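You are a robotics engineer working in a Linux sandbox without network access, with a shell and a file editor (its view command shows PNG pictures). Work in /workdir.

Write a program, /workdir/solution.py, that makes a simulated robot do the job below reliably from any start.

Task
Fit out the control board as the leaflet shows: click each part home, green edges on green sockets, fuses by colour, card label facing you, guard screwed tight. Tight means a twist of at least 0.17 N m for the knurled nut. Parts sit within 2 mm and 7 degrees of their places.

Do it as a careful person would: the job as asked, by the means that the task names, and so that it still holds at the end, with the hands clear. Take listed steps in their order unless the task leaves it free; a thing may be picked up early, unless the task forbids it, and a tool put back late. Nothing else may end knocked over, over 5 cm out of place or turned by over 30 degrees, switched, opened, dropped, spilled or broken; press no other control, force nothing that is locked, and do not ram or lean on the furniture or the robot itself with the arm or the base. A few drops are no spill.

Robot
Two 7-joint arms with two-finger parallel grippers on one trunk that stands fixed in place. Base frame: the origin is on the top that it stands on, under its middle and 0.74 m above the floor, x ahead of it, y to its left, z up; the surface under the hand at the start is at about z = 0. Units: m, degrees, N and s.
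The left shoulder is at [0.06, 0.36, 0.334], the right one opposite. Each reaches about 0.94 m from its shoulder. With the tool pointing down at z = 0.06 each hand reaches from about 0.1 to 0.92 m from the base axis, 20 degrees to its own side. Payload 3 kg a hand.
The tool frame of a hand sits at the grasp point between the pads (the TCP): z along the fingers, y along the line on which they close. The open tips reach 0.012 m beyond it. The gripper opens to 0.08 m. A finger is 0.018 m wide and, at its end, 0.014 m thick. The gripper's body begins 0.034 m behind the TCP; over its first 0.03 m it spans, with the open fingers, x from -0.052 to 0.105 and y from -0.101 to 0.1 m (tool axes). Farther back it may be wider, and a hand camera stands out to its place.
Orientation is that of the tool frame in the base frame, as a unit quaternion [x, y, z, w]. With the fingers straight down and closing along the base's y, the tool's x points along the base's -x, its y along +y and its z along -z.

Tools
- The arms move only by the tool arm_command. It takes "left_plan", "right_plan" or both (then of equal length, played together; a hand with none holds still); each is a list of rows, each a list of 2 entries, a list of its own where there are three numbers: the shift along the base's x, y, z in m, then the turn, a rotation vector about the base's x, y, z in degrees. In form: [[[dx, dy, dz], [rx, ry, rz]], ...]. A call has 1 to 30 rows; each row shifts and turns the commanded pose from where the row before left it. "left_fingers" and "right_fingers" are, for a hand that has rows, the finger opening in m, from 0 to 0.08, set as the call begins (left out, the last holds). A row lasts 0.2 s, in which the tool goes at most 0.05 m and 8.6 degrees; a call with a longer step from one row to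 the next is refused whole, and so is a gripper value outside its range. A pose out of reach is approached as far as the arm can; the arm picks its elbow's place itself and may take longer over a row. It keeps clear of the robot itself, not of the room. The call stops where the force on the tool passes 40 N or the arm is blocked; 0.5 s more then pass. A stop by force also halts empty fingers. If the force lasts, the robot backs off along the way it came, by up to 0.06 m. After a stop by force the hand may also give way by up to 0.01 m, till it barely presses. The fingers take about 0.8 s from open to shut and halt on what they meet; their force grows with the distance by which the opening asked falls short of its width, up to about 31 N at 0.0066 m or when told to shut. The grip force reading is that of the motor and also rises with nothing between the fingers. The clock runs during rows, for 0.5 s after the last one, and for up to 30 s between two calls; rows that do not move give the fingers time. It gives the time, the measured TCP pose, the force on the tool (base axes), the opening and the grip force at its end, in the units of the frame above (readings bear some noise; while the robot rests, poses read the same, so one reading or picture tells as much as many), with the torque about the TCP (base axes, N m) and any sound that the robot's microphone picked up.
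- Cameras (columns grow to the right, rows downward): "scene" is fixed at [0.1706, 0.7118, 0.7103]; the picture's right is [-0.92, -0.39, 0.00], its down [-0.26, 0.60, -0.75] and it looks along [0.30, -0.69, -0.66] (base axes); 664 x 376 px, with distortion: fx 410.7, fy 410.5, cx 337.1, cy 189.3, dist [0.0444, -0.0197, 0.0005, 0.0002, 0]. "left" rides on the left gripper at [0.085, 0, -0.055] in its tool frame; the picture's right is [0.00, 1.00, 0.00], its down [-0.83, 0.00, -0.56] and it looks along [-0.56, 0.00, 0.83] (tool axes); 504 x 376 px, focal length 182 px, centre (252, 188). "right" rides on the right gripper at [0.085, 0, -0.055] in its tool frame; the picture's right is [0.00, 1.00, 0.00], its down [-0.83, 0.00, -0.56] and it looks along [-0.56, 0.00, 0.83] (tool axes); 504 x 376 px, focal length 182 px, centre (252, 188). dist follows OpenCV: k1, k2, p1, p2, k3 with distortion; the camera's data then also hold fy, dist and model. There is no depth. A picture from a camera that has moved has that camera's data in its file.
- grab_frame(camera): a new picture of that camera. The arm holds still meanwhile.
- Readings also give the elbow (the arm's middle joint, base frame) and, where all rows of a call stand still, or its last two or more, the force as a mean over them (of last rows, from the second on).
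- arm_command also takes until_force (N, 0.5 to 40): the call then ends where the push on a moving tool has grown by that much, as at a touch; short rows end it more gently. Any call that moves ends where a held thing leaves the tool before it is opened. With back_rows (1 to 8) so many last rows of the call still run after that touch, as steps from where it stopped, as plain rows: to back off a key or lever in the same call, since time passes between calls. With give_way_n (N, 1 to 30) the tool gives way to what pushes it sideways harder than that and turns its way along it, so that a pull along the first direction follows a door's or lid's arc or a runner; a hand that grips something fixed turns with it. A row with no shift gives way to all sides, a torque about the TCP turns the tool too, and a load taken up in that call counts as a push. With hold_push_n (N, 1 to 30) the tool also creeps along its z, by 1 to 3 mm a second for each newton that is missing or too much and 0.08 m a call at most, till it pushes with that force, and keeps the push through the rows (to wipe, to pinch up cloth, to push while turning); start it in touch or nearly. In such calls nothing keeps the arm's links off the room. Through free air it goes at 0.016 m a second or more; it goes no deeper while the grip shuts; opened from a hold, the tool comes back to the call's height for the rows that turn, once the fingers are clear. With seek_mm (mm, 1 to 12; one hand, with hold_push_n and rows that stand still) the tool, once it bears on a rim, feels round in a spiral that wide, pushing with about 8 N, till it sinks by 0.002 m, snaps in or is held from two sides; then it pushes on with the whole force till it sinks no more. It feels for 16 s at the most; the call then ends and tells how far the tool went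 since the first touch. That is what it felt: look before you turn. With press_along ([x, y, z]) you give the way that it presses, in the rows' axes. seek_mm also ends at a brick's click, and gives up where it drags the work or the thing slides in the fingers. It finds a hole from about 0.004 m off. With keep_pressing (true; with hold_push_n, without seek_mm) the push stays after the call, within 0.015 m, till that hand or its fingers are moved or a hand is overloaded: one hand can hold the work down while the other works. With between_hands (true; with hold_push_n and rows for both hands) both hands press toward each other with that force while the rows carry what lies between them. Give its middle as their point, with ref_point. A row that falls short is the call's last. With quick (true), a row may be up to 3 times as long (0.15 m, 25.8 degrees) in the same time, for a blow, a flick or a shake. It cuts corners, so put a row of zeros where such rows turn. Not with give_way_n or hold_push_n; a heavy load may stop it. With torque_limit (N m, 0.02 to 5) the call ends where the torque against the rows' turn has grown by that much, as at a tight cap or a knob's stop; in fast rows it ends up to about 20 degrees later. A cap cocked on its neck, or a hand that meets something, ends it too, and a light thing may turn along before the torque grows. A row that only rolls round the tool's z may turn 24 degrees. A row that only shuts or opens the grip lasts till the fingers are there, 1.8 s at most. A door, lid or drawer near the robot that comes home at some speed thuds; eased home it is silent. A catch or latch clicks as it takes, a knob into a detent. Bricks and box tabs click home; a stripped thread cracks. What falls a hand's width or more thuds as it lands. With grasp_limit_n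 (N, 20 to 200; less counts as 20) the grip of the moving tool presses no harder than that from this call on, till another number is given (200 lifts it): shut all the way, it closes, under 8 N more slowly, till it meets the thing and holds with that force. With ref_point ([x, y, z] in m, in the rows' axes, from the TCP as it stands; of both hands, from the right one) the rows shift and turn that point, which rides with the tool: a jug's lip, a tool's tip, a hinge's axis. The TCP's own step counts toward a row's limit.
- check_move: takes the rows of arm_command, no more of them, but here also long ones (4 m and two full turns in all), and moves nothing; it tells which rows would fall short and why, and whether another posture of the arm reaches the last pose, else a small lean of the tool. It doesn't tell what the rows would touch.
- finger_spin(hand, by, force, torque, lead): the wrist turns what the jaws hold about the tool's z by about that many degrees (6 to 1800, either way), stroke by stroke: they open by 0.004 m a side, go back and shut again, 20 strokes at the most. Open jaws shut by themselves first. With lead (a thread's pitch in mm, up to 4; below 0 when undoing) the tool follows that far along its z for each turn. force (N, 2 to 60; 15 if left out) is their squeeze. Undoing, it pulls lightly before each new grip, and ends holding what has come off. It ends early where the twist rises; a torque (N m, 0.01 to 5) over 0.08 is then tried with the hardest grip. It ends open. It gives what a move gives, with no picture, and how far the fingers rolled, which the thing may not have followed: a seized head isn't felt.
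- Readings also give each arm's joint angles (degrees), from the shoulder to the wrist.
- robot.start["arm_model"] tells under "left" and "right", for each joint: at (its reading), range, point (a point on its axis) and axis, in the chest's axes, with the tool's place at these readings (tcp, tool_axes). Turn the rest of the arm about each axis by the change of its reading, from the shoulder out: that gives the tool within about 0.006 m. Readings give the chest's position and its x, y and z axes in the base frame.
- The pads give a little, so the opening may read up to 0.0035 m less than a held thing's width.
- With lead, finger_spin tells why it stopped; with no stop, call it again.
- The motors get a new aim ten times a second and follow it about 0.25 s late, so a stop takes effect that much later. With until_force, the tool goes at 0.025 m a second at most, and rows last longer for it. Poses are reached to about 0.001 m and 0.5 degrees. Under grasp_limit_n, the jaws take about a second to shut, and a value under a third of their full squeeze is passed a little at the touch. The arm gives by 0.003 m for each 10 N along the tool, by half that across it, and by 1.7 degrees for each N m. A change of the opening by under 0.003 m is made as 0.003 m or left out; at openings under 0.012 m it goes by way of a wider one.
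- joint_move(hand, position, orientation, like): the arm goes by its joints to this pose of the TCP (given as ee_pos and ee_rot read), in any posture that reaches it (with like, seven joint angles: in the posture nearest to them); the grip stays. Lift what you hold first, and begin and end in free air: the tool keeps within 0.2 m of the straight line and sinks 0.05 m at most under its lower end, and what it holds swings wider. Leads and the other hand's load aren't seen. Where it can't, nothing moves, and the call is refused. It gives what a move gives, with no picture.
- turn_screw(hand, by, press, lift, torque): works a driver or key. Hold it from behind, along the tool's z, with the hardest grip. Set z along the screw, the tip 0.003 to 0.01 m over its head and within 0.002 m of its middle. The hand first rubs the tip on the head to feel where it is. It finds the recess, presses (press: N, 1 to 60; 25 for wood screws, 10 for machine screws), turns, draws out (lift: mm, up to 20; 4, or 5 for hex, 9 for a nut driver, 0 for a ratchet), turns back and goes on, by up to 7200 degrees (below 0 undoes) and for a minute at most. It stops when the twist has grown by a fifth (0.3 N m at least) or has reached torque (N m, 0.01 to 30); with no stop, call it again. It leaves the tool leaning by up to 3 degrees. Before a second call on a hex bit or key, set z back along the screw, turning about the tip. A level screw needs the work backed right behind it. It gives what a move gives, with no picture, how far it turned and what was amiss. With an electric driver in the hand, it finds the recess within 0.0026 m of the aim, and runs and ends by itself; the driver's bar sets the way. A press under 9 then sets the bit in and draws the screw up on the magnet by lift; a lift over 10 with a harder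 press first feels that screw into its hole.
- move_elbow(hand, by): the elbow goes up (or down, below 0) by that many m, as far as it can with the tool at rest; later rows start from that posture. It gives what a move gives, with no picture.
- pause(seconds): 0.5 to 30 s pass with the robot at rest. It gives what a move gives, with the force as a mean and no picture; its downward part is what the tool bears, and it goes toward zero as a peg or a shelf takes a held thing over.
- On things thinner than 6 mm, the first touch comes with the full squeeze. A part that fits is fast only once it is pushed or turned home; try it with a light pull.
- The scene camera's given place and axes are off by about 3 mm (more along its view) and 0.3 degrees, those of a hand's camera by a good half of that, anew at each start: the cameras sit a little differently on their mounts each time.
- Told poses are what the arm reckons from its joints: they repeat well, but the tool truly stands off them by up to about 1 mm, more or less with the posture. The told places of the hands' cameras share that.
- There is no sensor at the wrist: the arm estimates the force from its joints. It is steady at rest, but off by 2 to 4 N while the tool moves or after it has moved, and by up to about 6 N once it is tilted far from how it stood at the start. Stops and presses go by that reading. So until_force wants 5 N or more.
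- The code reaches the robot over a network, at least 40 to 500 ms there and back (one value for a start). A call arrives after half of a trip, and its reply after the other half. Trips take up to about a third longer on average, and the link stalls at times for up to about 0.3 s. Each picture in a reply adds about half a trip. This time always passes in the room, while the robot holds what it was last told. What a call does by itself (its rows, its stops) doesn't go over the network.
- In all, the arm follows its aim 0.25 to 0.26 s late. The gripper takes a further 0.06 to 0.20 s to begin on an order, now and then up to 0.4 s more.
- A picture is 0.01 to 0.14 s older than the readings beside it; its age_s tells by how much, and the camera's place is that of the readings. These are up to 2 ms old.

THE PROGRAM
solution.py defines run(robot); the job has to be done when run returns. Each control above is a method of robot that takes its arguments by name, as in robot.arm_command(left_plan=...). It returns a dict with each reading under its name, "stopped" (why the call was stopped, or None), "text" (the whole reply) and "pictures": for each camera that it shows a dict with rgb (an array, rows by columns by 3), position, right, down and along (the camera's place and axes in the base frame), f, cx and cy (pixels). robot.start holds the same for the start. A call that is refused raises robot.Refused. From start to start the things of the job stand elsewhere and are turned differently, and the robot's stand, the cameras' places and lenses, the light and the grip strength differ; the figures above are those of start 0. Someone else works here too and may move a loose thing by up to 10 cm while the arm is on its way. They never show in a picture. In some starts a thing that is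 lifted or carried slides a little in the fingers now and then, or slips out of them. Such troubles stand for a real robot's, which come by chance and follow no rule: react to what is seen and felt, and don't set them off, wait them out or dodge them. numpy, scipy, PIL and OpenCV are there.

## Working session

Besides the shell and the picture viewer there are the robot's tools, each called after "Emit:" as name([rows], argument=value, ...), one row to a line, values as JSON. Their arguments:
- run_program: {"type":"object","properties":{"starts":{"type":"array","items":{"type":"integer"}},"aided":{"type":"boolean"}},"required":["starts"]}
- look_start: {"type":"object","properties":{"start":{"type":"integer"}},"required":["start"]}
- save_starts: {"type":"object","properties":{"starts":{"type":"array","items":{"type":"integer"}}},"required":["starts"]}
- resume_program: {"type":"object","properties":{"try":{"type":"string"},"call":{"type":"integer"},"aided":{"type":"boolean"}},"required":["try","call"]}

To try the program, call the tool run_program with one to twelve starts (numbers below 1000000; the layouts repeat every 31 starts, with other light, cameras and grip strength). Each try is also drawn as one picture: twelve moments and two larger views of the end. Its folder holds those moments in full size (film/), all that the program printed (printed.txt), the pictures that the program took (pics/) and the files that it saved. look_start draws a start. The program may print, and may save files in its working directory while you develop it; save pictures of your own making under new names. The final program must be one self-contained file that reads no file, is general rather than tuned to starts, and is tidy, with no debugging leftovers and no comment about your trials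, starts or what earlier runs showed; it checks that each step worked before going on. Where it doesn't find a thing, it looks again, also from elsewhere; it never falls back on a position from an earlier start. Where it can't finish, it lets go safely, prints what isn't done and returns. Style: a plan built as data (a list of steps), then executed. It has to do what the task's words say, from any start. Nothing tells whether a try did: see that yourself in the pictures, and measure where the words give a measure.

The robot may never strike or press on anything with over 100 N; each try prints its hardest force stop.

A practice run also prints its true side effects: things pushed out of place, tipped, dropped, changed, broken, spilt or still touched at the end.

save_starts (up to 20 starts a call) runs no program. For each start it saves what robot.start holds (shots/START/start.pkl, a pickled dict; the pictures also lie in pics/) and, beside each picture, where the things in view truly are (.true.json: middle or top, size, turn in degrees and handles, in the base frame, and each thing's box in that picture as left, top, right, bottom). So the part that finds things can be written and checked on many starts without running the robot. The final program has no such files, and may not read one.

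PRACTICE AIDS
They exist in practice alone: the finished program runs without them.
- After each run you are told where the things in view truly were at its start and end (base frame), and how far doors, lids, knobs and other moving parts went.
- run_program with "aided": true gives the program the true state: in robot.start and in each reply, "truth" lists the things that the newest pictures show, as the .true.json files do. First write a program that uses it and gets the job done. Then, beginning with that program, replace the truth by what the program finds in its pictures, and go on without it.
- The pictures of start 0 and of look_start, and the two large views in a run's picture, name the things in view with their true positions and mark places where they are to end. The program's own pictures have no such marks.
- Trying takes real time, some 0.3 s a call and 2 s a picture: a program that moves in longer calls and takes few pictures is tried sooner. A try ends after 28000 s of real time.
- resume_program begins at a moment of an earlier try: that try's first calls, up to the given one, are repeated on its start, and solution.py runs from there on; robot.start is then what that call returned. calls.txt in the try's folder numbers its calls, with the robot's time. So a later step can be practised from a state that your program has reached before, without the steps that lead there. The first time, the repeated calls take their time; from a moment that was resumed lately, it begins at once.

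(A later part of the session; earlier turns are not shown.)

```bash
cd /workdir && cat src/g_arms.py
```

```text
# ---------------------------------------------------------------- the arms' reach

SIDES = {'left': 1, 'right': -1}
OTHER = {'left': 'right', 'right': 'left'}
SENSES = {'left': np.array([-1, 1, -1, 1, -1, 1, -1.0]), 'right': np.ones(7)}
LIMITS = np.array([[-164, 164], [-99, 99], [-164, 164], [6, 171], [-164, 164], [-33, 179], [-209, 119.0]])
UPPER_ARM, FOREARM, WRIST = np.array([[0.0825, 0, 0.316], [-0.0825, 0, 0.384], [-0.088, 0, 0.207]])


def shoulder(hand):
    return np.array([0.06, 0.36 * SIDES[hand], 0.334])


def rest_pose(hand):
    return Pose((0.24, 0.71 * SIDES[hand], 0.33), Rz(60 * SIDES[hand]) @ DOWN)


def postures(hand, pose):
    """The joint angles with which the arm reaches the pose, for every degree of the last joint."""
    q7 = np.arange(*LIMITS[6]) * SENSES[hand][6]
    R6 = pose.R @ Rz(-q7)
    reach = pose.p - R6 @ WRIST - shoulder(hand)
    a, b = norm(UPPER_ARM), norm(FOREARM)
    bend = ((reach ** 2).sum(1) - a * a - b * b) / (2 * a * b)
    q4 = np.degrees(np.arccos(bend.clip(-1, 1)) + np.arcsin(UPPER_ARM[0] / a) - np.arcsin(FOREARM[0] / b))
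    in4, in6 = FOREARM + Ry(-q4) @ UPPER_ARM, np.einsum('nji,nj->ni', R6, reach)
    sine = -in6[:, 1] / in4[:, 0]
    real = (abs(bend) < 1) & (abs(sine) < 1)
    q4, q7, R6, in4, in6, roll = q4[real], q7[real], R6[real], in4[real], in6[real], np.degrees(np.arcsin(sine[real]))
    found = []
    for q5 in (roll, np.copysign(180, roll) - roll):
        q6 = np.degrees(np.arctan2(in4[:, 0] * np.cos(np.radians(q5)), in4[:, 2]) - np.arctan2(in6[:, 0], in6[:, 2]))
        q6 = (q6 + 107) % 360 - 107
        R3 = R6 @ Ry(-q6) @ Rz(-q5) @ Ry(-q4)
        for s in (1, -1):
            q1, q3 = np.degrees(np.arctan2(s * R3[:, [1, 2], [2, 1]], s * R3[:, [0, 2], [2, 0]] * [1, -1])).T
            found.append(np.stack([q1, s * np.degrees(np.arccos(R3[:, 2, 2].clip(-1, 1))), q3, q4, q5, q6, q7], 1))
    found = np.vstack(found) * SENSES[hand]
    return found[((found > LIMITS[:, 0]) & (found < LIMITS[:, 1])).all(1)]


def strain(q):
    """How far postures are from an easy one, with the elbow up and every joint well inside its range."""
    spare = np.minimum(q - LIMITS[:, 0], LIMITS[:, 1] - q)
    cramped = np.maximum([15, 15, 15, 9, 30, 55, 25] - spare, 0) ** 2 @ [1, 1, 1, 5, 0.3, 0.15, 0.6]
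    return cramped + q ** 2 @ [0.002, 0.002, 0.01, 0, 0.006, 0, 0]


def easiest(found, near=None):
    """The easiest of the postures, or the one that the arm slips into from near."""
    return found[np.argmin(strain(found) + (0 if near is None else 0.3 * ((found - near) ** 2).sum(1)))]


def easy_chain(hand, poses):
    """The postures in which the arm goes through a few poses that lie close together; None if it can't."""
    options = []
    for pose in poses:
        options.append(postures(hand, pose))
        if not len(options[-1]):
            return None
    hardest = max(map(easiest, options), key=strain)
    chain = np.array([easiest(found, hardest) for found in options])
    return chain if np.ptp(chain[:, 3:], axis=0).max() < 45 else None


def links(hand, q):
    """The elbow, the wrist, the flange and the tool's pose in a posture."""
    q = q * SENSES[hand]
    R3 = Rz(q[0]) @ Ry(q[1]) @ Rz(q[2])
    R6 = R3 @ Ry(q[3]) @ Rz(q[4]) @ Ry(q[5])
    elbow = shoulder(hand) + R3 @ UPPER_ARM
    wrist = elbow + R3 @ Ry(q[3]) @ FOREARM
    return elbow, wrist, wrist + R6[:, 0] * WRIST[0], Pose(wrist + R6 @ WRIST, R6 @ Rz(q[6]))


def tool_at(hand, q):
    return links(hand, q)[3]


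def arm_balls(hand, q):
    """Balls round the wrist and the forearm."""
    elbow, wrist, flange, _ = links(hand, q)
    return np.c_[np.vstack([flange, np.linspace(wrist, elbow, 6)]), np.full(7, 0.068)]


def arm_gaps(hand, chain, blocks):
    """How far the wrist and the forearm stay from the blocks, and from the other arm's shoulder, in each posture."""
    other = block(*shoulder(OTHER[hand])[:2] / MM, 0, 0, 290, 660, 168)
    return clearances(np.array([arm_balls(hand, q) for q in chain]), blocks + [other])


@functools.lru_cache(maxsize=None)
def hand_balls(millimetres):
    """The hand at that opening, with a margin that is slight round the fingers."""
    return balls_in(hand_blocks(millimetres * MM)) * [1, 1, 1, 1.2]


def line(start, goal, step=0.04, turn_step=8.0):
    """The poses after start on the straight way to goal, no more than a row apart."""
    shift, turn = goal.p - start.p, turn_between(start.R, goal.R)
    count = int(np.ceil(max(norm(shift) / step, norm(turn) / turn_step, 1e-6)))
    return [Pose(start.p + s * shift, turn_by(s * turn) @ start.R) for s in np.arange(1, count + 1) / count]


def joint_line(first, last, step):
    """The postures after first on the joints' straight way to last, no more than a step apart."""
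    count = int(abs(last - first).max() // step) + 1
    return first + np.arange(1, count + 1)[:, None] / count * (last - first)


def stretches(hand, first, last):
    """The postures after first on the joints' straight way to last, so close that the tool's way bulges but little."""
    middle = (first + last) / 2
    a, m, b = (tool_at(hand, q).p for q in (first, middle, last))
    if abs(last - first).max() < 75 and norm(m - (a + b) / 2) < 0.1 and m[2] > min(a[2], b[2]) - 0.02:
        return [last]
    return stretches(hand, first, middle) + stretches(hand, middle, last)


def stations(hand, first, last, count=80):
    """Postures to go by: both ends lifted and drawn clear in several ways, and others scattered between those."""
    lifted = []
    for q in (first, last):
        tool = tool_at(hand, q)
        x, y, _ = tool.p - shoulder(hand)
        lifted.append([np.degrees(np.arctan2(y, x)) * SENSES[hand][0], -20, 0, 140, 0, 60, q[6]])
        shifts = [Z * rise for rise in (0.04, 0.09, 0.16, 0.26)] + [(X + Z / 2) * ahead for ahead in (0.05, 0.12, 0.2)]
        for pose in [tool.backed(0.07), *map(tool.shifted, shifts)]:
            if len(found := postures(hand, pose)):
                lifted.append(easiest(found, q))
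    chance = np.random.default_rng(0)
    a, b = chance.choice(lifted, (2, count))
    scattered = a + chance.random(a.shape) * (b - a) + chance.normal(0, 10, a.shape)
    return np.vstack([lifted, scattered.clip(LIMITS[:, 0] + 8, LIMITS[:, 1] - 8)])


def shortest(hand, nodes, clear):
    """The postures on the shortest clear way from the first node to the second; none if there is no way."""
    points = np.array([tool_at(hand, q).p for q in nodes])
    lengths = abs(nodes[:, None] - nodes).max(2) + 300 * np.linalg.norm(points[:, None] - points, axis=2) + 30
    lengths[:, 2:] += 0.1 * strain(nodes[2:])
    queue, reached = [(0, 0, [0])], set()
    while queue:
        _, cost, way = heapq.heappop(queue)
        here = way[-1]
        if here in reached or (here and not all(clear(joint_line(*nodes[way[-2:]], step)).all() for step in (15, 2.5))):
            continue
        if here == 1:
            return list(nodes[way[1:]])
        reached.add(here)
        for node, length in enumerate(lengths[here]):
            heapq.heappush(queue, (cost + length + lengths[node, 1] * (node != 1), cost + length, way + [node]))
    return []


def route(hand, first, last, balls, blocks):
    """The postures by which the hand, its load and the forearm get clear from first to last."""
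    ends = [tool_at(hand, q) for q in (first, last)]
    room, arm_room = clearances(carried(balls, ends), blocks, 0.05), arm_gaps(hand, [first, last], blocks).min()

    def clear(chain):
        poses = [tool_at(hand, q) for q in chain]
        off = np.array([[norm(pose.p - end.p) + 0.04 * norm(pose.R - end.R) for end in ends] for pose in poses])
        needed = np.minimum((room + 0.15 * off).min(1) - 0.003, margin)
        return (clearances(carried(balls, poses), blocks, 0.05) > needed) & (
            arm_gaps(hand, chain, blocks) > min(arm_room, margin / 2, 0.011) - 0.005)

    between = stations(hand, first, last)
    for margin in (0.044, 0.022, 0.011, 0.006):
        if way := shortest(hand, np.vstack([first, last, between[clear(between)]]), clear):
            return way
    return []


# ---------------------------------------------------------------- driving the arms

class Setback(Exception):
    """A step did not go as planned."""


class Lost(Setback):
    """A part is not where it was taken to be."""


class Unreachable(Setback):
    """An arm finds no way to a pose."""


def rows_through(start, poses):
    return [[(b.p - a.p).tolist(), turn_between(a.R, b.R).tolist()] for a, b in zip([start] + poses, poses)]


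STILL = [[0.0, 0.0, 0.0], [0.0, 0.0, 0.0]]


class Arm:
    """One arm with its hand camera. load is what it holds, with its pose in the tool frame."""

    def __init__(self, robot, readings, hand):
        self.robot, self.readings, self.hand = robot, readings, hand
        self.load = self.grasp = self.restful = None
        self.clicked = False
        self.mount, self.white = np.zeros(3), np.full(3, 128.0)

    def read(self, name):
        return np.array(self.readings[f'{self.hand}_{name}'], float)

    @property
    def pose(self):
        return Pose(self.read('ee_pos'), Rotation.from_quat(self.read('ee_rot')).as_matrix())

    @property
    def opening(self):
        return float(self.read('opening'))

    @property
    def joints(self):
        return self.read('joint angles')

    @property
    def held(self):
        """The load as it now stands in the base frame."""
        return Thing(self.load.kind, self.pose @ self.load.pose)

    @property
    def force(self):
        return self.read('contact_force')

    def is_at(self, pose, within=0.004):
        return norm(self.pose.p - pose.p) < within and norm(turn_between(self.pose.R, pose.R)) < 2.5

    def balls(self):
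        balls = hand_balls(round(self.opening / MM))
        return np.vstack([balls, balls_in(self.load.blocks)]) if self.load else balls

    def blocks(self):
        """The hand, its load and the forearm as an obstacle."""
        hand = hand_blocks(self.opening) + (self.load.blocks if self.load else [])
        return placed(hand, self.pose) + [Block(Pose(ball[:3]), np.array([0, 0, 0.05]), 0.055)
                                          for ball in arm_balls(self.hand, self.joints)]

    def note(self, reply):
        """Takes in a move's reply and tells why it was stopped, if it was. Raises Lost if the load is gone."""
        self.readings.update(reply)
        self.clicked |= bool(re.search(r'^heard.*(snap|click)', reply['text'], re.MULTILINE))
        if self.load and ('left the tool' in (reply['stopped'] or '') or self.opening < 0.5 * MM):
            name, self.load = self.load.kind.name, None
            raise Lost(f'the {name} slipped out of the {self.hand} hand')
        return reply['stopped']

    def play(self, rows, fingers=None, **options):
        if fingers is not None:
            options[self.hand + '_fingers'] = float(np.clip(fingers, 0, 0.08))
        for first in range(0, len(rows), 30):
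            if stopped := self.note(self.robot.arm_command(**{self.hand + '_plan': rows[first:first + 30]}, **options)):
                return stopped
        return None

    def swing(self, posture):
        """Goes to the posture in stretches short enough to keep to the joints' straight way. Tells if it got there."""
        for q in stretches(self.hand, self.joints, posture):
            tool = tool_at(self.hand, q)
            try:
                stopped = self.note(self.robot.joint_move(
                    hand=self.hand, position=tool.p.tolist(), like=q.tolist(),
                    orientation=Rotation.from_matrix(tool.R).as_quat().tolist()))
            except self.robot.Refused:
                poses = [tool_at(self.hand, step) for step in joint_line(self.joints, q, 10)]
                path = [pose for a, b in zip([self.pose] + poses, poses) for pose in line(a, b)]
                stopped = not self.can_follow(poses) or self.follow(path)
            if stopped or not self.is_at(tool, 0.01):
                return False
        return True

    def can_follow(self, poses):
        try:
            reply = self.robot.check_move(**{self.hand + '_plan': rows_through(self.pose, list(poses))})
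        except self.robot.Refused:
            return False
        return not reply.get(f'{self.hand} hand would fall short')

    def follow(self, path, fingers=None, **options):
        return self.play(rows_through(self.pose, path), fingers, **options)

    def move_to(self, goal, step=0.02, **options):
        return self.follow(line(self.pose, goal, step), **options)

    def shift(self, vector, step=0.01, **options):
        """Shifts the commanded pose, which under load lies beyond the measured one."""
        return self.move_to(self.pose.shifted(vector), step, **options)

    def feel_to(self, goal):
        """Moves slowly toward the goal and tells whether it met something."""
        return bool(self.move_to(goal, 0.002, until_force=6))

    def bear_down(self, force, **options):
        self.play([STILL] * 3, hold_push_n=force, press_along=[0, 0, -1], **options)

    def roll(self, degrees, sink=0.0, **options):
        """Turns the hand counterclockwise about the vertical through its TCP."""
        count = int(abs(degrees) // 23) + 1
        return self.play([[[0, 0, -sink / count], [0, 0, degrees / count]]] * count, **options)

    def rolled_from(self, tool):
        """How far the hand has turned clockwise from that pose."""
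        return (heading(tool.R) - heading(self.pose.R) + 30) % 360 - 30

    def set_fingers(self, opening):
        self.play([STILL], opening)

    def open_to(self, opening):
        if abs(self.opening - opening) > 2 * MM:
            self.set_fingers(opening)

    def pinch(self, grasp):
        """Shuts the jaws and tells whether they hold something as wide as the grasp has it; if not, they open again."""
        self.set_fingers(0)
        if max(grasp.width - grasp.slack - 3.5 * MM, 0.5 * MM) < self.opening < grasp.width + 3 * MM:
            return True
        self.set_fingers(grasp.opening)
        return False

    def hold(self, kind, grasp, restful):
        """Notes what the hand now holds and how, and an attitude in which that can be put down."""
        self.load, self.grasp, self.restful = Thing(kind, grasp.pose.inverse()), grasp, restful

    def inspect_load(self, view, context=NOTHING):
        """Finds out from the hand's own picture how the load now sits between the pads."""
        seen = refined_in_hand(view, Thing(self.load.kind, self.grasp.pose.inverse()), context)
        if seen.share > 0.1:
            self.load = seen

    def seen_from(self, view, load):
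        """The load in the base frame, as a picture of the other hand's camera shows it."""
        guess, pads = Thing(load.kind, self.pose @ load.pose), pads_mesh(self.opening).placed(self.pose)
        return refined([view], guess, (2, 2, 2, 0.5), (2.0, 1.2, 0.8, 0.6), context=pads)

    def release(self, by):
        self.load = None
        self.set_fingers(max(self.grasp.width + by, 0.014))

    def picture(self):
        return self.robot.grab_frame(camera=self.hand)['pictures'][self.hand]

    def look(self):
        return hand_view(self.picture(), self.opening, self.mount, self.white)
```

```bash
cd /workdir && cat src/h_planning.py; cat hook.py chaos.py chaos2.py
```

```text
# ---------------------------------------------------------------- choosing how to handle a part

HOVER = 0.06            # how far the hand stands back from a part to look at it
LIFT = 0.017            # the straight lift that frees a part from its slot
BITE = 1.4 * MM         # how far the pads have to reach over a part's core
AWKWARD = 450           # the effort above which a part had better be moved to another spot first
DOUBTFUL = 1400         # the effort above which a part that has escaped the fingers is given more room first
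NEVER = float('inf')


@dataclass(eq=False)
class Way:
    """How a loose part gets into a hand that can put it in its place, or first to a handier spot."""
    cost: float
    thing: Thing
    hand: str
    grasp: Grasp
    meeting: Pose = None        # the part's pose when it is passed on
    second: Grasp = None        # how the other hand then takes it
    aside: Pose = None          # the part's pose when it is put down again
    drag: np.ndarray = None     # the shift by which the fingertips drag a part that they can't get round
    in_place: bool = False      # a nut that is on its stud already


def cheapest(ways, count):
    return sorted((way for way in ways if way.cost < NEVER), key=lambda way: way.cost)[:count]


def approach(tool):
    """The poses at which a hand looks at a part, takes it and lifts it free."""
    return [tool.backed(HOVER), tool.backed(HOVER / 2), tool, tool.raised(LIFT), tool.backed(HOVER).raised(LIFT)]


def bite(thing, tool):
    """How far the pads reach over the thing's core."""
    core = tool.inverse() @ thing.pose @ thing.kind.core
    return np.minimum(9 * MM - abs(core[:, 0]), 12 * MM - core[:, 2]).max()


def missed(thing, tool):
    """How much of the thing's width lies beyond the pads, so that it may be squeezed out."""
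    x, y, z = (tool.inverse() @ thing.pose @ thing.kind.edges).T
    between = y[(abs(x) < 9 * MM) & (z < 12.5 * MM)]
    return np.ptp(y) - (np.ptp(between) if len(between) else 0)


def astray(tool):
    """Where the tool may truly be when it is aimed at that pose."""
    return [tool.shifted(off * MM * axis) for off in (2, -2) for axis in (X, Y)]


def rough_grasps(thing):
    """Grasps with level jaws, from every side and leaning either way, good enough to move the thing to another spot."""
    corners, R = thing.pose @ thing.kind.corners, thing.pose.R
    level = R[:, np.argmin(abs(R[2]))]
    turns = [Rz(yaw + heading(level[:, None])) for yaw in ROUND]
    widths = np.array([np.ptp(corners @ turn[:, 1]) for turn in turns])
    squared = np.min([np.roll(widths, by) for by in range(-3, 4)], axis=0)
    for i, tilt, short in itertools.product(range(len(turns)), (0, 15, 30, 45, 55, -20), (0, 4, -4, 8, -7)):
        turn, width = turns[i], widths[i]
        across = corners @ turn[:, 1]
        middle = thing.middle + turn @ (short * MM, across.min() + width / 2 - thing.middle @ turn[:, 1], 0)
        tool = Pose(middle, turn @ Ry(tilt) @ DOWN).backed(7 * MM)
        hand = carried(hand_balls(30), [tool])[0]
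        tool = tool.raised(max(0, corners[:, 2].min() - (hand[:, 2] - hand[:, 3]).min()))
        if width < 0.06 and (depth := bite(thing, tool)) > BITE:
            on_pins = 900 * (turn[:, 1] @ R[:, 2]) ** 4 * (thing.kind in (DRIVER, MODULE, BLUE_FUSE, YELLOW_FUSE))
            x, _, z = tool.inverse() @ thing.middle / MM
            askew = (width - squared[i]) / MM * 15 * (1 + max(abs(x) - 5, z - 8, 0))
            cost = 3 * abs(tilt) + 12 * abs(short) + askew + 100 * max(3.5 - depth / MM, 0)
            yield Grasp(thing.pose.inverse() @ tool, width, cost + on_pins, width - 0.6 * widths.min(), 8 * MM)


@functools.lru_cache(maxsize=None)
def can_pass(first, second):
    """Whether one hand can come up and take a part in the second grasp while the other holds it in the first."""
    coming = carried(hand_balls(round(second.opening / MM)), [second.pose.backed(d) for d in (0, 0.01, 0.03)])
    return clearances(coming, placed(hand_blocks(first.width + SPARE / 2), first.pose)).min() > -0.003


@functools.lru_cache(maxsize=None)
def meetings(hand, first, second):
    """The part's poses at which both arms are at ease passing it on, the easiest first."""
    a, b = first.pose.R[:, 2], second.pose.R[:, 2]
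    across = unit(b - a) * SIDES[hand]
    ahead = unit(np.cross(across, 0.01 * second.pose.R[:, 0] - a - b))
    between = Pose(second.pose.p, np.array([ahead, across, np.cross(ahead, across)]).T).inverse()
    rolls = (0, -20, -40) if a @ b > -0.7 else (0, -90, 90, 180)
    found = []
    for x, y, z, yaw, roll in itertools.product((0.28, 0.36, 0.44), np.arange(-0.24, 0.25, 0.08), (0.13, 0.2),
                                                (-30, 0, 30), rolls):
        pose = Pose((x, y, z), Rz(yaw) @ Ry(roll)) @ between
        both = [postures(hand, pose @ first.pose), postures(OTHER[hand], pose @ second.pose)]
        if all(map(len, both)):
            found.append((sum(strain(options).min() for options in both) + 500 * (z - 0.13), pose))
    return sorted(found, key=lambda item: item[0])


class Planner:
    """Chooses hands, grasps and meeting places from what is known of the table."""

    def __init__(self, table):
        self.table = table
        self.barred = []            # (hand, pose) that the arm turned out not to reach
        self.misses = 0             # how many tries in a row to take a part have failed
        self.known = {}

    def effort(self, hand, poses, opening, *without):
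        """How awkward it is for the hand to go through the poses; NEVER if it can't."""
        if any(side == hand and norm(bar.p - pose.p) < 0.02 and norm(turn_between(bar.R, pose.R)) < 10
               for side, bar in self.barred for pose in poses):
            return NEVER
        blocks, balls = self.table.blocks(*without), carried(hand_balls(round(opening / MM)), poses)
        gap = clearances(balls, blocks).min()
        from_robot = clearances(balls, BASE_BLOCKS).min()
        if gap < 0 or from_robot < 0.01 or clearances(balls, TABLE_TOP).min() < -0.5 * MM:
            return NEVER
        chain = easy_chain(hand, poses)
        arm_gap = -1 if chain is None else arm_gaps(hand, chain, blocks + TABLE_TOP).min()
        if arm_gap < -0.01:
            return NEVER
        behind = max(0.08 - links(hand, chain[0])[1][0], 0)
        tight = max(0.012 - gap, 0) + max(0.015 - arm_gap, 0) + 5 * max(0.026 - from_robot, 0)
        return strain(chain).max() + 1e4 * (tight + behind / 2)

    def eased(self, thing, grasp):
        """The grasp, a little higher or with the jaws less wide if the fingertips need that to clear other things."""
        tool = thing.pose @ grasp.pose
        if tool.R[2, 2] > -0.55 or abs(tool.R[2, 1]) > 0.45:
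            return None
        rises = [tool.raised(rise) for rise in np.arange(0, grasp.leeway + 1e-6, 0.5 * MM)]
        rises = rises[:1] + [raised for raised in rises[1:] if bite(thing, raised) > BITE]
        blocks, found = self.table.blocks(thing) + TABLE_TOP, []
        for spare, doubt in ((5 * MM, 450), (SPARE, 0)):
            balls = np.vstack([hand_balls(round((grasp.width + more) / MM)) for more in (-grasp.slack, spare)])
            free = np.flatnonzero(clearances(carried(balls, rises), blocks) > 0)
            if not len(free):
                break
            knocks = (clearances(carried(balls, astray(rises[free[0]])), blocks) <= 0).sum()
            cost = grasp.cost + 10 * free[0] + 200 * knocks + doubt
            found.append(replace(grasp, pose=thing.pose.inverse() @ rises[free[0]], cost=cost, spare=spare))
        return min(found, key=lambda grasp: grasp.cost, default=None)

    def taking(self, hand, thing, grasp):
        return grasp.cost + self.effort(hand, approach(thing.pose @ grasp.pose), grasp.opening, thing)

    def working(self, hand, tool, opening, step):
        """The effort at the step's place. A part of its kind that has fallen there will be in the hand by then."""
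        return self.effort(hand, [tool.raised(step.rim + 0.02), tool], opening, *self.table.loose_ones(step.kind))

    def seating(self, hand, grip, width, step):
        """(effort, seat): the best turn with which the part fits its place, when it is at grip in the hand."""
        if step.kind is NUT:
            effort, start, _ = self.stroke(hand, step)
            return effort, step.seat @ Pose(R=Rz(heading(self.table.board.pose.R.T @ start @ grip.R)))
        found = []
        for yaw in step.kind.yaws:
            seat = step.seat @ Pose(R=Rz(yaw))
            home = self.table.board.pose @ seat @ grip.inverse()
            key = (hand, step.name, *np.round(home.R.ravel() * 20))
                self.known[key] = self.working(hand, home.raised(0.003), width + SPARE / 2, step)
            found.append((self.known[key], seat))
        return min(found, key=lambda item: item[0])

    def fitting(self, hand, grasp, step):
        return self.seating(hand, grasp.pose.inverse(), grasp.width, step)[0]

    def stroke(self, hand, step):
        """(effort, the tool's axes at the start, degrees) of the best clockwise stroke that the hand can make on a nut."""
        if (hand, step.name) not in self.known:
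            grasp = NUT.fitting[0]
            tools = [(self.table.board.pose @ step.seat @ grasp.pose).turned(Rz(-yaw)) for yaw in ROUND]
            efforts = [self.working(hand, tool, grasp.opening, step) for tool in tools]
            rolls = [easiest(postures(hand, tool))[6] if effort < NEVER else 0 for tool, effort in zip(tools, efforts)]
            found = []
            for first, count in itertools.product(range(len(ROUND)), (4, 8, 12, 16)):
                passed = np.arange(first, first + count + 1) % len(ROUND)
                wraps = abs(np.diff(np.take(rolls, passed))).max() > 60
                effort = NEVER if wraps else np.take(efforts, passed).max() + 2400 / count - 150
                found.append((effort, tools[first].R, count * ROUND[1]))
            self.known[hand, step.name] = min(found, key=lambda item: item[0])
        return self.known[hand, step.name]

    def meeting(self, hand, first, second):
        """(effort, the part's pose) of the best place to pass it on; over the bare table if that is as easy."""
        key = (hand, first, second)
            best = (NEVER, None)
            for least, pose in meetings(hand, first, second):
                if least > best[0]:
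                    break
                over_board = (abs(self.table.board.pose.inverse() @ pose.p - (-0.03, 0, 0))[:2] < (0.11, 0.15)).all()
                effort = 120 * over_board + 500 * (pose.p[2] - 0.13) + sum(
                    self.effort(side, [(pose @ g.pose).backed(HOVER), pose @ g.pose], g.opening)
                    for side, g in ((hand, first), (OTHER[hand], second)))
                best = min(best, (effort, pose), key=lambda item: item[0])
            self.known[key] = best

    def direct_ways(self, thing, step):
        """The ways in which one hand takes the thing and seats it, or passes it to the other hand for that."""
        kind = thing.kind
        for grasp in kind.fitting + kind.passing:
            eased = self.eased(thing, grasp)
            for hand in SIDES if eased else ():
                cost = self.taking(hand, thing, eased)
                if cost < NEVER and grasp in kind.fitting:
                    yield Way(cost + self.fitting(hand, grasp, step), thing, hand, eased)
                for second in kind.fitting if cost < NEVER and grasp in kind.passing else ():
                    if can_pass(grasp, second) and (onward := self.fitting(OTHER[hand], second, step)) < NEVER:
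                        effort, pose = self.meeting(hand, grasp, second)
                        yield Way(cost + second.cost + 0.5 * effort + onward, thing, hand, eased, pose, second)

    def way_on_stud(self, nut, step):
        hand, grasp = min(SIDES, key=lambda hand: self.stroke(hand, step)[0]), NUT.fitting[0]
        tool = Pose(nut.pose @ grasp.pose.p, self.stroke(hand, step)[1])
        return Way(0, nut, hand, replace(grasp, pose=nut.pose.inverse() @ tool), in_place=True)

    def free_poses(self, thing, count):
        """Poses on the bare table in which the thing lies the same way up as it does now, with room round it."""
        poses = [thing.kind.lying(Rz(yaw) @ thing.pose.R, spot)
                 for spot in self.table.free_spots(thing.middle, count) for yaw in range(0, 360, 30)]
        gaps = clearances(carried(balls_in(thing.kind.blocks), poses), self.table.blocks(thing))
        return [pose for pose, gap in zip(poses, gaps) if gap >= min(gaps.max(), 0.012)]

    def putting(self, hand, pose, grasp):
        return self.effort(hand, approach((pose @ grasp.pose).raised(0.004)), grasp.opening)

    def spare_pose(self, arm):
        """Where the arm best puts down a load that it can't seat."""
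        grasp = Grasp(arm.load.pose.inverse(), arm.grasp.width)
        poses = self.free_poses(Thing(arm.load.kind, Pose(arm.pose.p, arm.restful)), 8)
        return min(poses, key=lambda pose: self.putting(arm.hand, pose, grasp) + 300 * norm(pose.p - (0.34, 0, 0)))

    def rough_takes(self, thing, hand, count=4):
        """The easiest ways in which the hand gets hold of the thing at all."""
        found = []
        for grasp in sorted(rough_grasps(thing), key=lambda grasp: grasp.cost):
            if len(found) == count and grasp.cost > found[-1].cost:
                break
            if eased := self.eased(thing, grasp):
                risk = 120 * max(max(missed(thing, tool) for tool in astray(thing.pose @ eased.pose)) / MM - 1.5, 0)
                found = cheapest(found + [Way(self.taking(hand, thing, eased) + risk, thing, hand, eased)], count)
        return found

    def moves(self, thing):
        """The ways in which a hand moves the thing to a free spot."""
        first = [way for hand in SIDES for way in self.rough_takes(thing, hand)]
        return [replace(way, cost=way.cost + self.putting(way.hand, pose, way.grasp), aside=pose)
                for pose in self.free_poses(thing, 8) for way in first]

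    def detours(self, thing, step):
        """The ways in which a hand moves the thing to a spot from which there is a direct way."""
        onward = {}
        for way in cheapest(self.moves(thing), 150):
            key = tuple(way.aside.p) if thing.kind is NUT else way.aside
            if key not in onward:
                moved = Thing(thing.kind, thing.kind.settled(way.aside))
                onward[key] = min((direct.cost for direct in self.direct_ways(moved, step)), default=NEVER)
            yield replace(way, cost=way.cost + onward[key] + 150)

    def roomier(self, thing, count):
        """The shifts by which the thing can slide to where least stands round it."""
        blocks, middle = self.table.blocks(thing), thing.middle
        body = middle + 0.8 * (thing.pose @ thing.kind.edges[::3] - middle) + Z * MM
        rings = np.array([[x, y, thing.level + 3 * MM] for wide in (0.04, 0.06, 0.09) for x, y in circle(*middle[:2], wide)])
        shifts = [Rz(yaw) @ X * length for length in (0.015, 0.025, 0.04) for yaw in ROUND]
        free = [shift for shift in shifts if all(gaps_to(body + shift * part / 6, blocks).all() for part in range(1, 7))]
        return sorted(free, key=lambda shift: (gaps_to(rings + shift, blocks) == 0).sum())[:count]

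    def drags(self, thing):
        """The ways in which shut fingers bear on top of the thing and drag it out of a tight spot."""
        shifts = self.roomier(thing, 4)
        for yaw, tilt in itertools.product(ROUND[::2], (0, 25, 50)):
            tools = [Pose(thing.middle + Z * rise * MM, Rz(yaw) @ Ry(tilt) @ DOWN).backed(0.012) for rise in range(30)]
            tool = tools[np.argmax(clearances(carried(hand_balls(0), tools), thing.blocks) > 0)]
            for hand, (rank, shift) in itertools.product(SIDES, enumerate(shifts)):
                effort = self.effort(hand, [tool.raised(LIFT), tool, *line(tool, tool.shifted(shift), 0.015)], 0, thing)
                yield Way(effort + 5 * tilt + 30 * rank, thing, hand, Grasp(thing.pose.inverse() @ tool, 0), drag=shift)

    def ways(self, things, step):
        """The easiest way to get one of the things to its place, or else to make room round it."""
        ways = cheapest([way for thing in things for way in self.direct_ways(thing, step)], 1)
        if not ways or (ways[0].cost > AWKWARD and step.kind is not CARD):
            for thing in [way.thing for way in ways] or things:
                ways += cheapest(self.detours(thing, step), 1)
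        ways = cheapest(ways, 1)
        if ways and self.misses < (1 if ways[0].cost > DOUBTFUL else 3):
            return ways
        neighbours = [other for other in self.table.loose if other.kind is not CARD and other not in things
                      and any(self.table.gap(thing.middle, other) < 0.03 for thing in things)]
        return (cheapest([way for other in neighbours for way in self.moves(other)], 1)
                or cheapest([way for thing in things for way in self.drags(thing)], 1) or ways)

    def best_way(self, step):
        """How to go about the step, with a part that lies on the board before any other; None if there is no way."""
        things = self.table.loose_ones(step.kind)
        on_board = [thing for thing in things if self.table.gap(thing.middle, self.table.board) == 0]
        in_the_way = [thing for thing in on_board if norm(thing.middle - self.table.board.pose @ step.seat.p) < 0.03]
        for thing in in_the_way:
            if step.kind is NUT and self.table.is_at_place(thing, step):
                return self.way_on_stud(thing, step)
        ways = self.ways(in_the_way, step) if in_the_way else self.ways(on_board, step) or self.ways(things, step)
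        return next(iter(ways), None)

    def bar(self, hand, pose):
        self.barred.append((hand, pose))
        self.known.clear()


# ================= development hooks
import pickle, time, traceback, sys, builtins
np.set_printoptions(precision=4, suppress=True, linewidth=200)
_LOG = open('log.txt', 'w', buffering=1)
_S = dict(n=0, pic=0, clock=0, depth=0, truth=None, fit=None)
def log(*a): builtins.print(f"{_S['n']:4d} {_S['clock']:6.1f} " + ' ' * _S['depth'], *a, file=_LOG)
def print(*a):
    log('PRINT', *a); builtins.print(_S['n'], *a)
def _mm(p): return '[' + ' '.join(f'{v * 1e3:.1f}' for v in p) + ']'
def attitude(R):
    axis = np.cross(-Z, R[:, 2])
    lean = unit(axis) * np.degrees(np.arctan2(norm(axis), -R[2, 2]))
    return heading(-turn_by(-lean) @ R), lean
def _att(R):
    y, l = attitude(R); return f'y{y:.0f} l{l[0]:.0f},{l[1]:.0f}'
def _d(o):
    if isinstance(o, Arm): return o.hand
    if isinstance(o, Step): return o.name
    if isinstance(o, Pose): return _mm(o.p) + _att(o.R)
    if isinstance(o, Thing): return f'{o.kind.name}{_mm(o.middle)}h{heading(o.pose.R):.0f} up{o.pose.R[2].round(2)} s{o.share:.2f}'
    if isinstance(o, Way): return f'Way({o.cost:.0f} {o.hand} {_d(o.thing)} w{o.grasp.width * 1e3:.1f} meet {_d(o.meeting)} aside {_d(o.aside)} sp{o.grasp.spare * 1e3:.0f} drag {o.drag})'
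    if isinstance(o, (float, np.floating)): return f'{o:.4f}'
    if isinstance(o, (bool, np.bool_, int, str)) or o is None: return str(o)
    return '.'
class Spy:
    def __init__(s, r): s.r = r; s.start = r.start; s.Refused = r.Refused; s.last = dict(r.start)
    def __getattr__(s, name):
        def call(**k):
            _S['n'] += 1
            try: r = getattr(s.r, name)(**k)
            except s.Refused as e: log('REFUSED', name, str(e)[:200]); raise
            _S['clock'] = r.get('clock', _S['clock'])
            if name == 'grab_frame':
                c = k['camera']; _S['truth'] = r.get('truth')
                pickle.dump(dict(r['pictures'][c], truth=r.get('truth'), reads={a: b for a, b in s.last.items() if a != 'pictures'}), open(f"p{_S['n']:04d}.pkl", 'wb'))
                log('. pic', c)
            elif name == 'check_move':
                bad = [f'{a}: {b}' for a, b in r.items() if 'short' in a]
                if bad: log('. check', str(bad)[:300])
            else:
                s.last.update(r); h = k.get('hand') or ('left' if 'left_plan' in k else 'right')
                o = {a: b for a, b in k.items() if 'plan' not in a and a not in ('like', 'position', 'orientation', 'hand')}
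                extra = [l for l in r['text'].split('\n') if not l.startswith(('left', 'right', 'chest', 'clock', 'stopped', 'stops so'))]
                log('.', h[0], name[:5], len(k.get(h + '_plan', ())), ' '.join(f"{a.split('_')[-1]}={b if not isinstance(b, float) else round(b, 4)}" for a, b in o.items()), '->',
                    _d(Pose(r[h + '_ee_pos'], Rotation.from_quat(r[h + '_ee_rot']).as_matrix())), 'F', r[h + '_contact_force'], 'T', r[h + '_wrist_torque'][2], 'op', r[h + '_opening'], r[h + '_grip_force'],
                    'q', ' '.join(f'{q:.0f}' for q in r[h + '_joint angles']), (r['stopped'] or '').split(';')[0][:150], str(extra)[:300] if extra else '')
            return r
        return call
def _wrap(cls, name):
    f = getattr(cls, name)
    def g(self, *a, **k):
        log(name, *[_d(x) for x in a]); _S['depth'] += 1; t = time.process_time()
        try:
            r = f(self, *a, **k)
        finally: _S['depth'] -= 1
        if r is not None: log(name, '=', _d(r), f'cpu {time.process_time() - t:.1f}')
        if name in ('look_again', 'seen_from'): _err(r)
        if name == 'inspect_load': log('  load', _mm(self.load.pose.p - self.grasp.pose.inverse().p), f'sw{turn_between(self.grasp.pose.inverse().R, self.load.pose.R)[1]:.1f}', f's{self.load.share:.2f}'); _err(self.held)
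        if name == 'survey':
            for t in self.table.things(): log('  found', _d(t))
        return r
    setattr(cls, name, g)
def _err(thing):
    if _S['truth']:
        t = min(_S['truth'], key=lambda t: norm(t['centre'] - thing.middle)); log('  TRUTH', t['name'], t['centre'], t.get('yaw'), t.get('tilt'), 'err', _mm(thing.middle - t['centre']))
for _n in [n for n, f in vars(Fitter).items() if callable(f) and n not in ('__init__', 'clear_for', 'rest', 'grip_again')]: _wrap(Fitter, _n)
_wrap(Planner, 'best_way'); _wrap(Arm, 'inspect_load'); _wrap(Arm, 'seen_from')
for _s in PLAN: _s.action = getattr(Fitter, _s.action.__name__)
_run = run
def run(robot):
    try: _run(Spy(robot))
    except Exception:
        log(traceback.format_exc()); builtins.print(traceback.format_exc()[-400:])
    log('END cpu', time.process_time())

# ================= forced drops (development only)
import random
_rng = random.Random()
_C = dict(mode=None)
_carry = Fitter.carry_out
def _carry_out(self, step, wanted):
    p = 0.2 if step.kind is DRIVER else 0.4
    _C['mode'] = _rng.choice(['board', 'travel']) if _rng.random() < p else None
    return _carry(self, step, wanted)
Fitter.carry_out = _carry_out
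def _drop(arm):
    _C['mode'] = None; name = arm.load.kind.name; arm.load = None
    arm.set_fingers(arm.opening + 0.01); log('DROP', name); arm.set_fingers(0)
    raise Lost(f'the {name} slipped (forced)')
_swing = Arm.swing
def _swing2(self, posture):
    if self.load and _C['mode'] == 'travel' and _rng.random() < 0.6:
        _swing(self, self.joints + _rng.uniform(0.1, 0.8) * (posture - self.joints)); _drop(self)
    return _swing(self, posture)
Arm.swing = _swing2
_aim = Fitter.aim
def _aim2(self, arm, step):
    r = _aim(self, arm, step)
    if _C['mode'] == 'board':
        if step.kind is not NUT or _rng.random() < 0.6: arm.shift((_rng.uniform(-0.02, 0.02), _rng.uniform(-0.02, 0.02), 0.015))
        else: arm.move_to(r.raised(0.012))
        _drop(arm)
    return r
Fitter.aim = _aim2

# ================= forced drops (development only)
import random
_rng = random.Random()
_C = dict(mode=None)
_carry = Fitter.carry_out
def _carry_out(self, step, wanted):
    p = {CARD: 1, YELLOW_FUSE: 0.5}.get(step.kind, 0)
    _C['mode'] = _rng.choice(['board', 'board', 'travel'] if step.kind is CARD else ['board']) if _rng.random() < p else None
    return _carry(self, step, wanted)
Fitter.carry_out = _carry_out
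def _drop(arm):
    _C['mode'] = None; name = arm.load.kind.name; arm.load = None
    arm.set_fingers(arm.opening + 0.01); log('DROP', name); arm.set_fingers(0)
    raise Lost(f'the {name} slipped (forced)')
_swing = Arm.swing
def _swing2(self, posture):
    if self.load and _C['mode'] == 'travel' and _rng.random() < 0.6:
        _swing(self, self.joints + _rng.uniform(0.1, 0.8) * (posture - self.joints)); _drop(self)
    return _swing(self, posture)
Arm.swing = _swing2
_aim = Fitter.aim
def _aim2(self, arm, step):
    r = _aim(self, arm, step)
    if _C['mode'] == 'board':
        if step.kind is not NUT or _rng.random() < 0.6: arm.shift((_rng.uniform(-0.02, 0.02), _rng.uniform(-0.02, 0.02), 0.015))
        else: arm.move_to(r.raised(0.012))
        _drop(arm)
    return r
Fitter.aim = _aim2
PLAN[:] = PLAN[5:9]
```

```bash
cd /workdir && cat tmp/c6.py; cat tmp/b14.py; ls tmp/scene_*; ls runs | tail -30; cat sh.sh ev.sh; cat sub.py
```

```text
# stray search regression: run:call:kindname
exec(open('/workdir/tmp/scn.py').read())
def prepared(run,n):
    S=surveys(run); f=f'/workdir/tmp/board{run}.pkl'; old=Table.find_small; Table.find_small=lambda s,v,p,w: setattr(s,'plan',p)
    if not os.path.exists(f): b=replay(run,S[0])[0].board; pickle.dump((b.pose.p,b.pose.R),open(f,'wb'))
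    s=min(S,key=lambda s:abs(s['n']-n)); V=[rv(run,n) for n in s['pics']]; tb=Table(); tb.board=Thing(BOARD,Pose(*pk(f)))
    first=[st.name for st in PLAN].index(re.search(r'carry_out (.*) \.\n',open(f'/workdir/runs/{run}/log.txt').read()).group(1))
    tb.seated=[Thing(st.kind,tb.board.pose@st.seat) for st in PLAN[first:s['step']]]
    tb.foreign={k:[block(400,700,1000,500,0,100),block(400,-750,1000,500,0,100)] for k in SMALL_KINDS+[CARD]}
    V0=[rv(run,n) for n in S[0]['pics']]; tb.leaflet=Thing(LEAFLET,find_leaflet(V0,tb.board.mesh)); tb.first_views=[tb.prepare(v) for v in V0]
    tb.survey(V,[st.kind for st in PLAN[s['step']:]]); Table.find_small=old; return tb,V,PLAN[s['step']]
if __name__=='__main__':
  for a in sys.argv[1:]:
    run,n=a.split(':'); run=run.replace('_','_start'); t0=time.time(); tb,V,step=prepared(run,int(n)); kind=step.kind
    T={tuple(t['centre']):t for v in V for t in v.truth or [] if t['name'].split()[-1]==kind.name.split()[-1] and not any(norm(x.middle-t['centre'])<0.005 for x in tb.seated)}
    print(a,kind.name,[(c,t['yaw'],t['tilt']) for c,t in T.items()],'t%.0f'%(time.time()-t0))
    ca=colours_agree; ss=stray_spots
    def colours_agree(v,t,ca=ca):
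        r=ca(v,t); c=t.pose@t.kind.corners; r or print('     ',desc(t),'a%.1f'%t.amount,r,'sunk %.1f'%((tb.floor(c)-c[:,2]).max()*1e3),'t%.0f'%(time.time()-t0),flush=True); return r
    def stray_spots(*a,ss=ss):
        r=ss(*a); print('   spots',[(p*1e3).round() for p in r]); return r
    for t in tb.search_strays(V,kind): print('   =>',desc(t),flush=True)
    pass; colours_agree=ca; stray_spots=ss
exec(open('/workdir/tmp/scn.py').read())
for a in sys.argv[1:]:
    run,n,*k=a.split(':'); tb,step=scene(run,int(n)); step=PLAN[int(k[0])] if k else step; tb.loose=[t for t in tb.loose if t.kind in [s.kind for s in PLAN[PLAN.index(step):]]]; pl=Planner(tb); t0=time.time(); w=pl.best_way(step); print(a,step.name,wd(w),'t%.0f'%(time.time()-t0))
    for th in [t for t in tb.loose if t.kind is step.kind and (not w or t is w.thing)]:
        print('  ',desc(th))
        for h in SIDES:
            for w_ in pl.rough_takes(th,h,1):
                w=w_; tool=th.pose@w.grasp.pose
                print('     ',h,round(w.cost),'g%.0f'%w.grasp.cost,'w%.1f'%(w.grasp.width*1e3),'bite %.1f'%(bite(th,tool)*1e3),'miss %.1f'%(1e3*max(missed(th,t) for t in astray(tool))),(tool.p*1e3).round(),tool.R[:,2].round(2),tool.R[:,1].round(2),'base %.0f'%(1e3*clearances(carried(hand_balls(round((w.grasp.width+SPARE)/MM)),approach(tool)),BASE_BLOCKS).min()))
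tmp/scene_031_start168_380.pkl
tmp/scene_034_start190_1.pkl
tmp/scene_034_start200_256.pkl
tmp/scene_034_start200_300.pkl
tmp/scene_034_start212_1.pkl
tmp/scene_034_start212_355.pkl
tmp/scene_034_start213_433.pkl
tmp/scene_034_start213_474.pkl
tmp/scene_034_start216_450.pkl
tmp/scene_034_start216_483.pkl
tmp/scene_034_start216_587.pkl
tmp/scene_034_start216_640.pkl
tmp/scene_034_start216_693.pkl
tmp/scene_035_start231_300.pkl
tmp/scene_035_start239_22.pkl
tmp/scene_039_start249_310.pkl
tmp/scene_039_start250_1125.pkl
tmp/scene_039_start251_400.pkl
tmp/scene_039_start254_602.pkl
tmp/scene_039_start255_660.pkl
tmp/scene_039_start256_230.pkl
tmp/scene_039_start260_55.pkl
tmp/scene_039_start260_96.pkl
tmp/scene_040_start263_106.pkl
035_start243
035_start244
035_start247
036_start247
037_start247
038_start247
039_start248
039_start249
039_start250
039_start251
039_start254
039_start255
039_start256
039_start260
039_start262
039_start265
039_start270
039_start278
040_start248
040_start250
040_start252
040_start253
040_start254
040_start257
040_start262
040_start263
040_start266
040_start270
040_start272
040_start275
#!/bin/sh
# sh.sh run from to [width]
awk -v a=$2 -v b=$3 '$1>=a && $1<=b' runs/$1/log.txt | grep -v -E "  found |\. pic|best_way [a-z]+ |recover|fetch|reach_in [lr]" | sed -E "s/\['stops so far[^]]*\]//; s/ +/ /g; s/arm_c //; s/stopped in //; s/\((left|right) hand\)//; s/the force on the tool changed by as much.*/TOUCH/; s/ cpu [0-9.]+//; s/stepper //g; s/.head pan[^]]*\].,? ?//; s/ T [-0-9.]+//; s/ \[\]//; s/ along=\[0, 0, -1\]//; s/ q( -?[0-9]+){7}//" | cut -d' ' -f2,4- | cut -c1-${4:-150}
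#!/bin/sh
# ev.sh run from to kind
awk -v a=$2 -v b=$3 '$1>=a && $1<=b' runs/$1/log.txt | grep -E "PRINT|DROP|best_way =|found .*$4|look_again =|seen_from =|TRUTH|  load " | grep -v "s1.00$" | sed -E 's/ +/ /g; s/stepper //g; s/memory //g; s/wireless //; s/ cpu.*//' | cut -d' ' -f2,4- | cut -c1-${5:-170}
def sub(f,a,b,n=1):
    f='/workdir/src/'+f+'.py' if '.' not in f else f
    s=open(f).read(); assert s.count(a)>=1,(f,a); open(f,'w').write(s.replace(a,b) if n==0 else s.replace(a,b,n))
def between(f,a,b,new):
    f='/workdir/src/'+f+'.py' if '.' not in f else f
    s=open(f).read(); i=s.index(a); j=s.index(b,i) if b else len(s); open(f,'w').write(s[:i]+new+s[j:])
```

```bash
cd /workdir && grep -n "found memory card\|PRINT\|DROP" runs/040_start257/log.txt | cut -c1-170; grep -h "found memory card" runs/03[459]_*/log.txt | awk '{print $NF}' | sort | uniq -c | tr '\n' ' '
```

```text
58:  22   26.0     found memory card[225.5 -187.1 20.8]h-100 up[0. 0. 1.] s0.70
231: 108  192.0     DROP yellow fuse
233: 109  192.9   PRINT yellow fuse: the yellow fuse slipped (forced)
345: 157  257.2     found memory card[225.4 -186.9 20.8]h-99 up[0. 0. 1.] s0.80
591: 273  451.5     DROP memory card
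593: 274  452.4   PRINT memory card: the memory card slipped (forced)
704: 319  509.8     found memory card[221.0 -186.8 8.6]h79 up[ 0.05 -0.42 -0.91] s0.66
707: 319  509.8   PRINT memory card: no memory card is found within reach
811: 360  586.8     found memory card[226.4 -2.1 1.5]h7 up[ 0. -1.  0.] s0.58
      1 s0.42       2 s0.43       2 s0.44       4 s0.45       1 s0.46       3 s0.47       1 s0.48       2 s0.49       1 s0.51       3 s0.52       3 s0.53       2 s0.55       1 s0.56       4 s0.57       2 s0.58       4 s0.59       1 s0.60       4 s0.61       6 s0.62       2 s0.63       5 s0.64       1 s0.65       2 s0.66       2 s0.67       2 s0.68       2 s0.69       3 s0.70       4 s0.71       1 s0.72       9 s0.73       4 s0.74       1 s0.75       6 s0.76       3 s0.77       9 s0.78       6 s0.79      10 s0.80       8 s0.81       3 s0.82       6 s0.83      10 s0.84       7 s0.85       2 s0.86       5 s0.87       3 s0.88       5 s0.89       1 s0.90       1 s0.91       7 s1.00 
```

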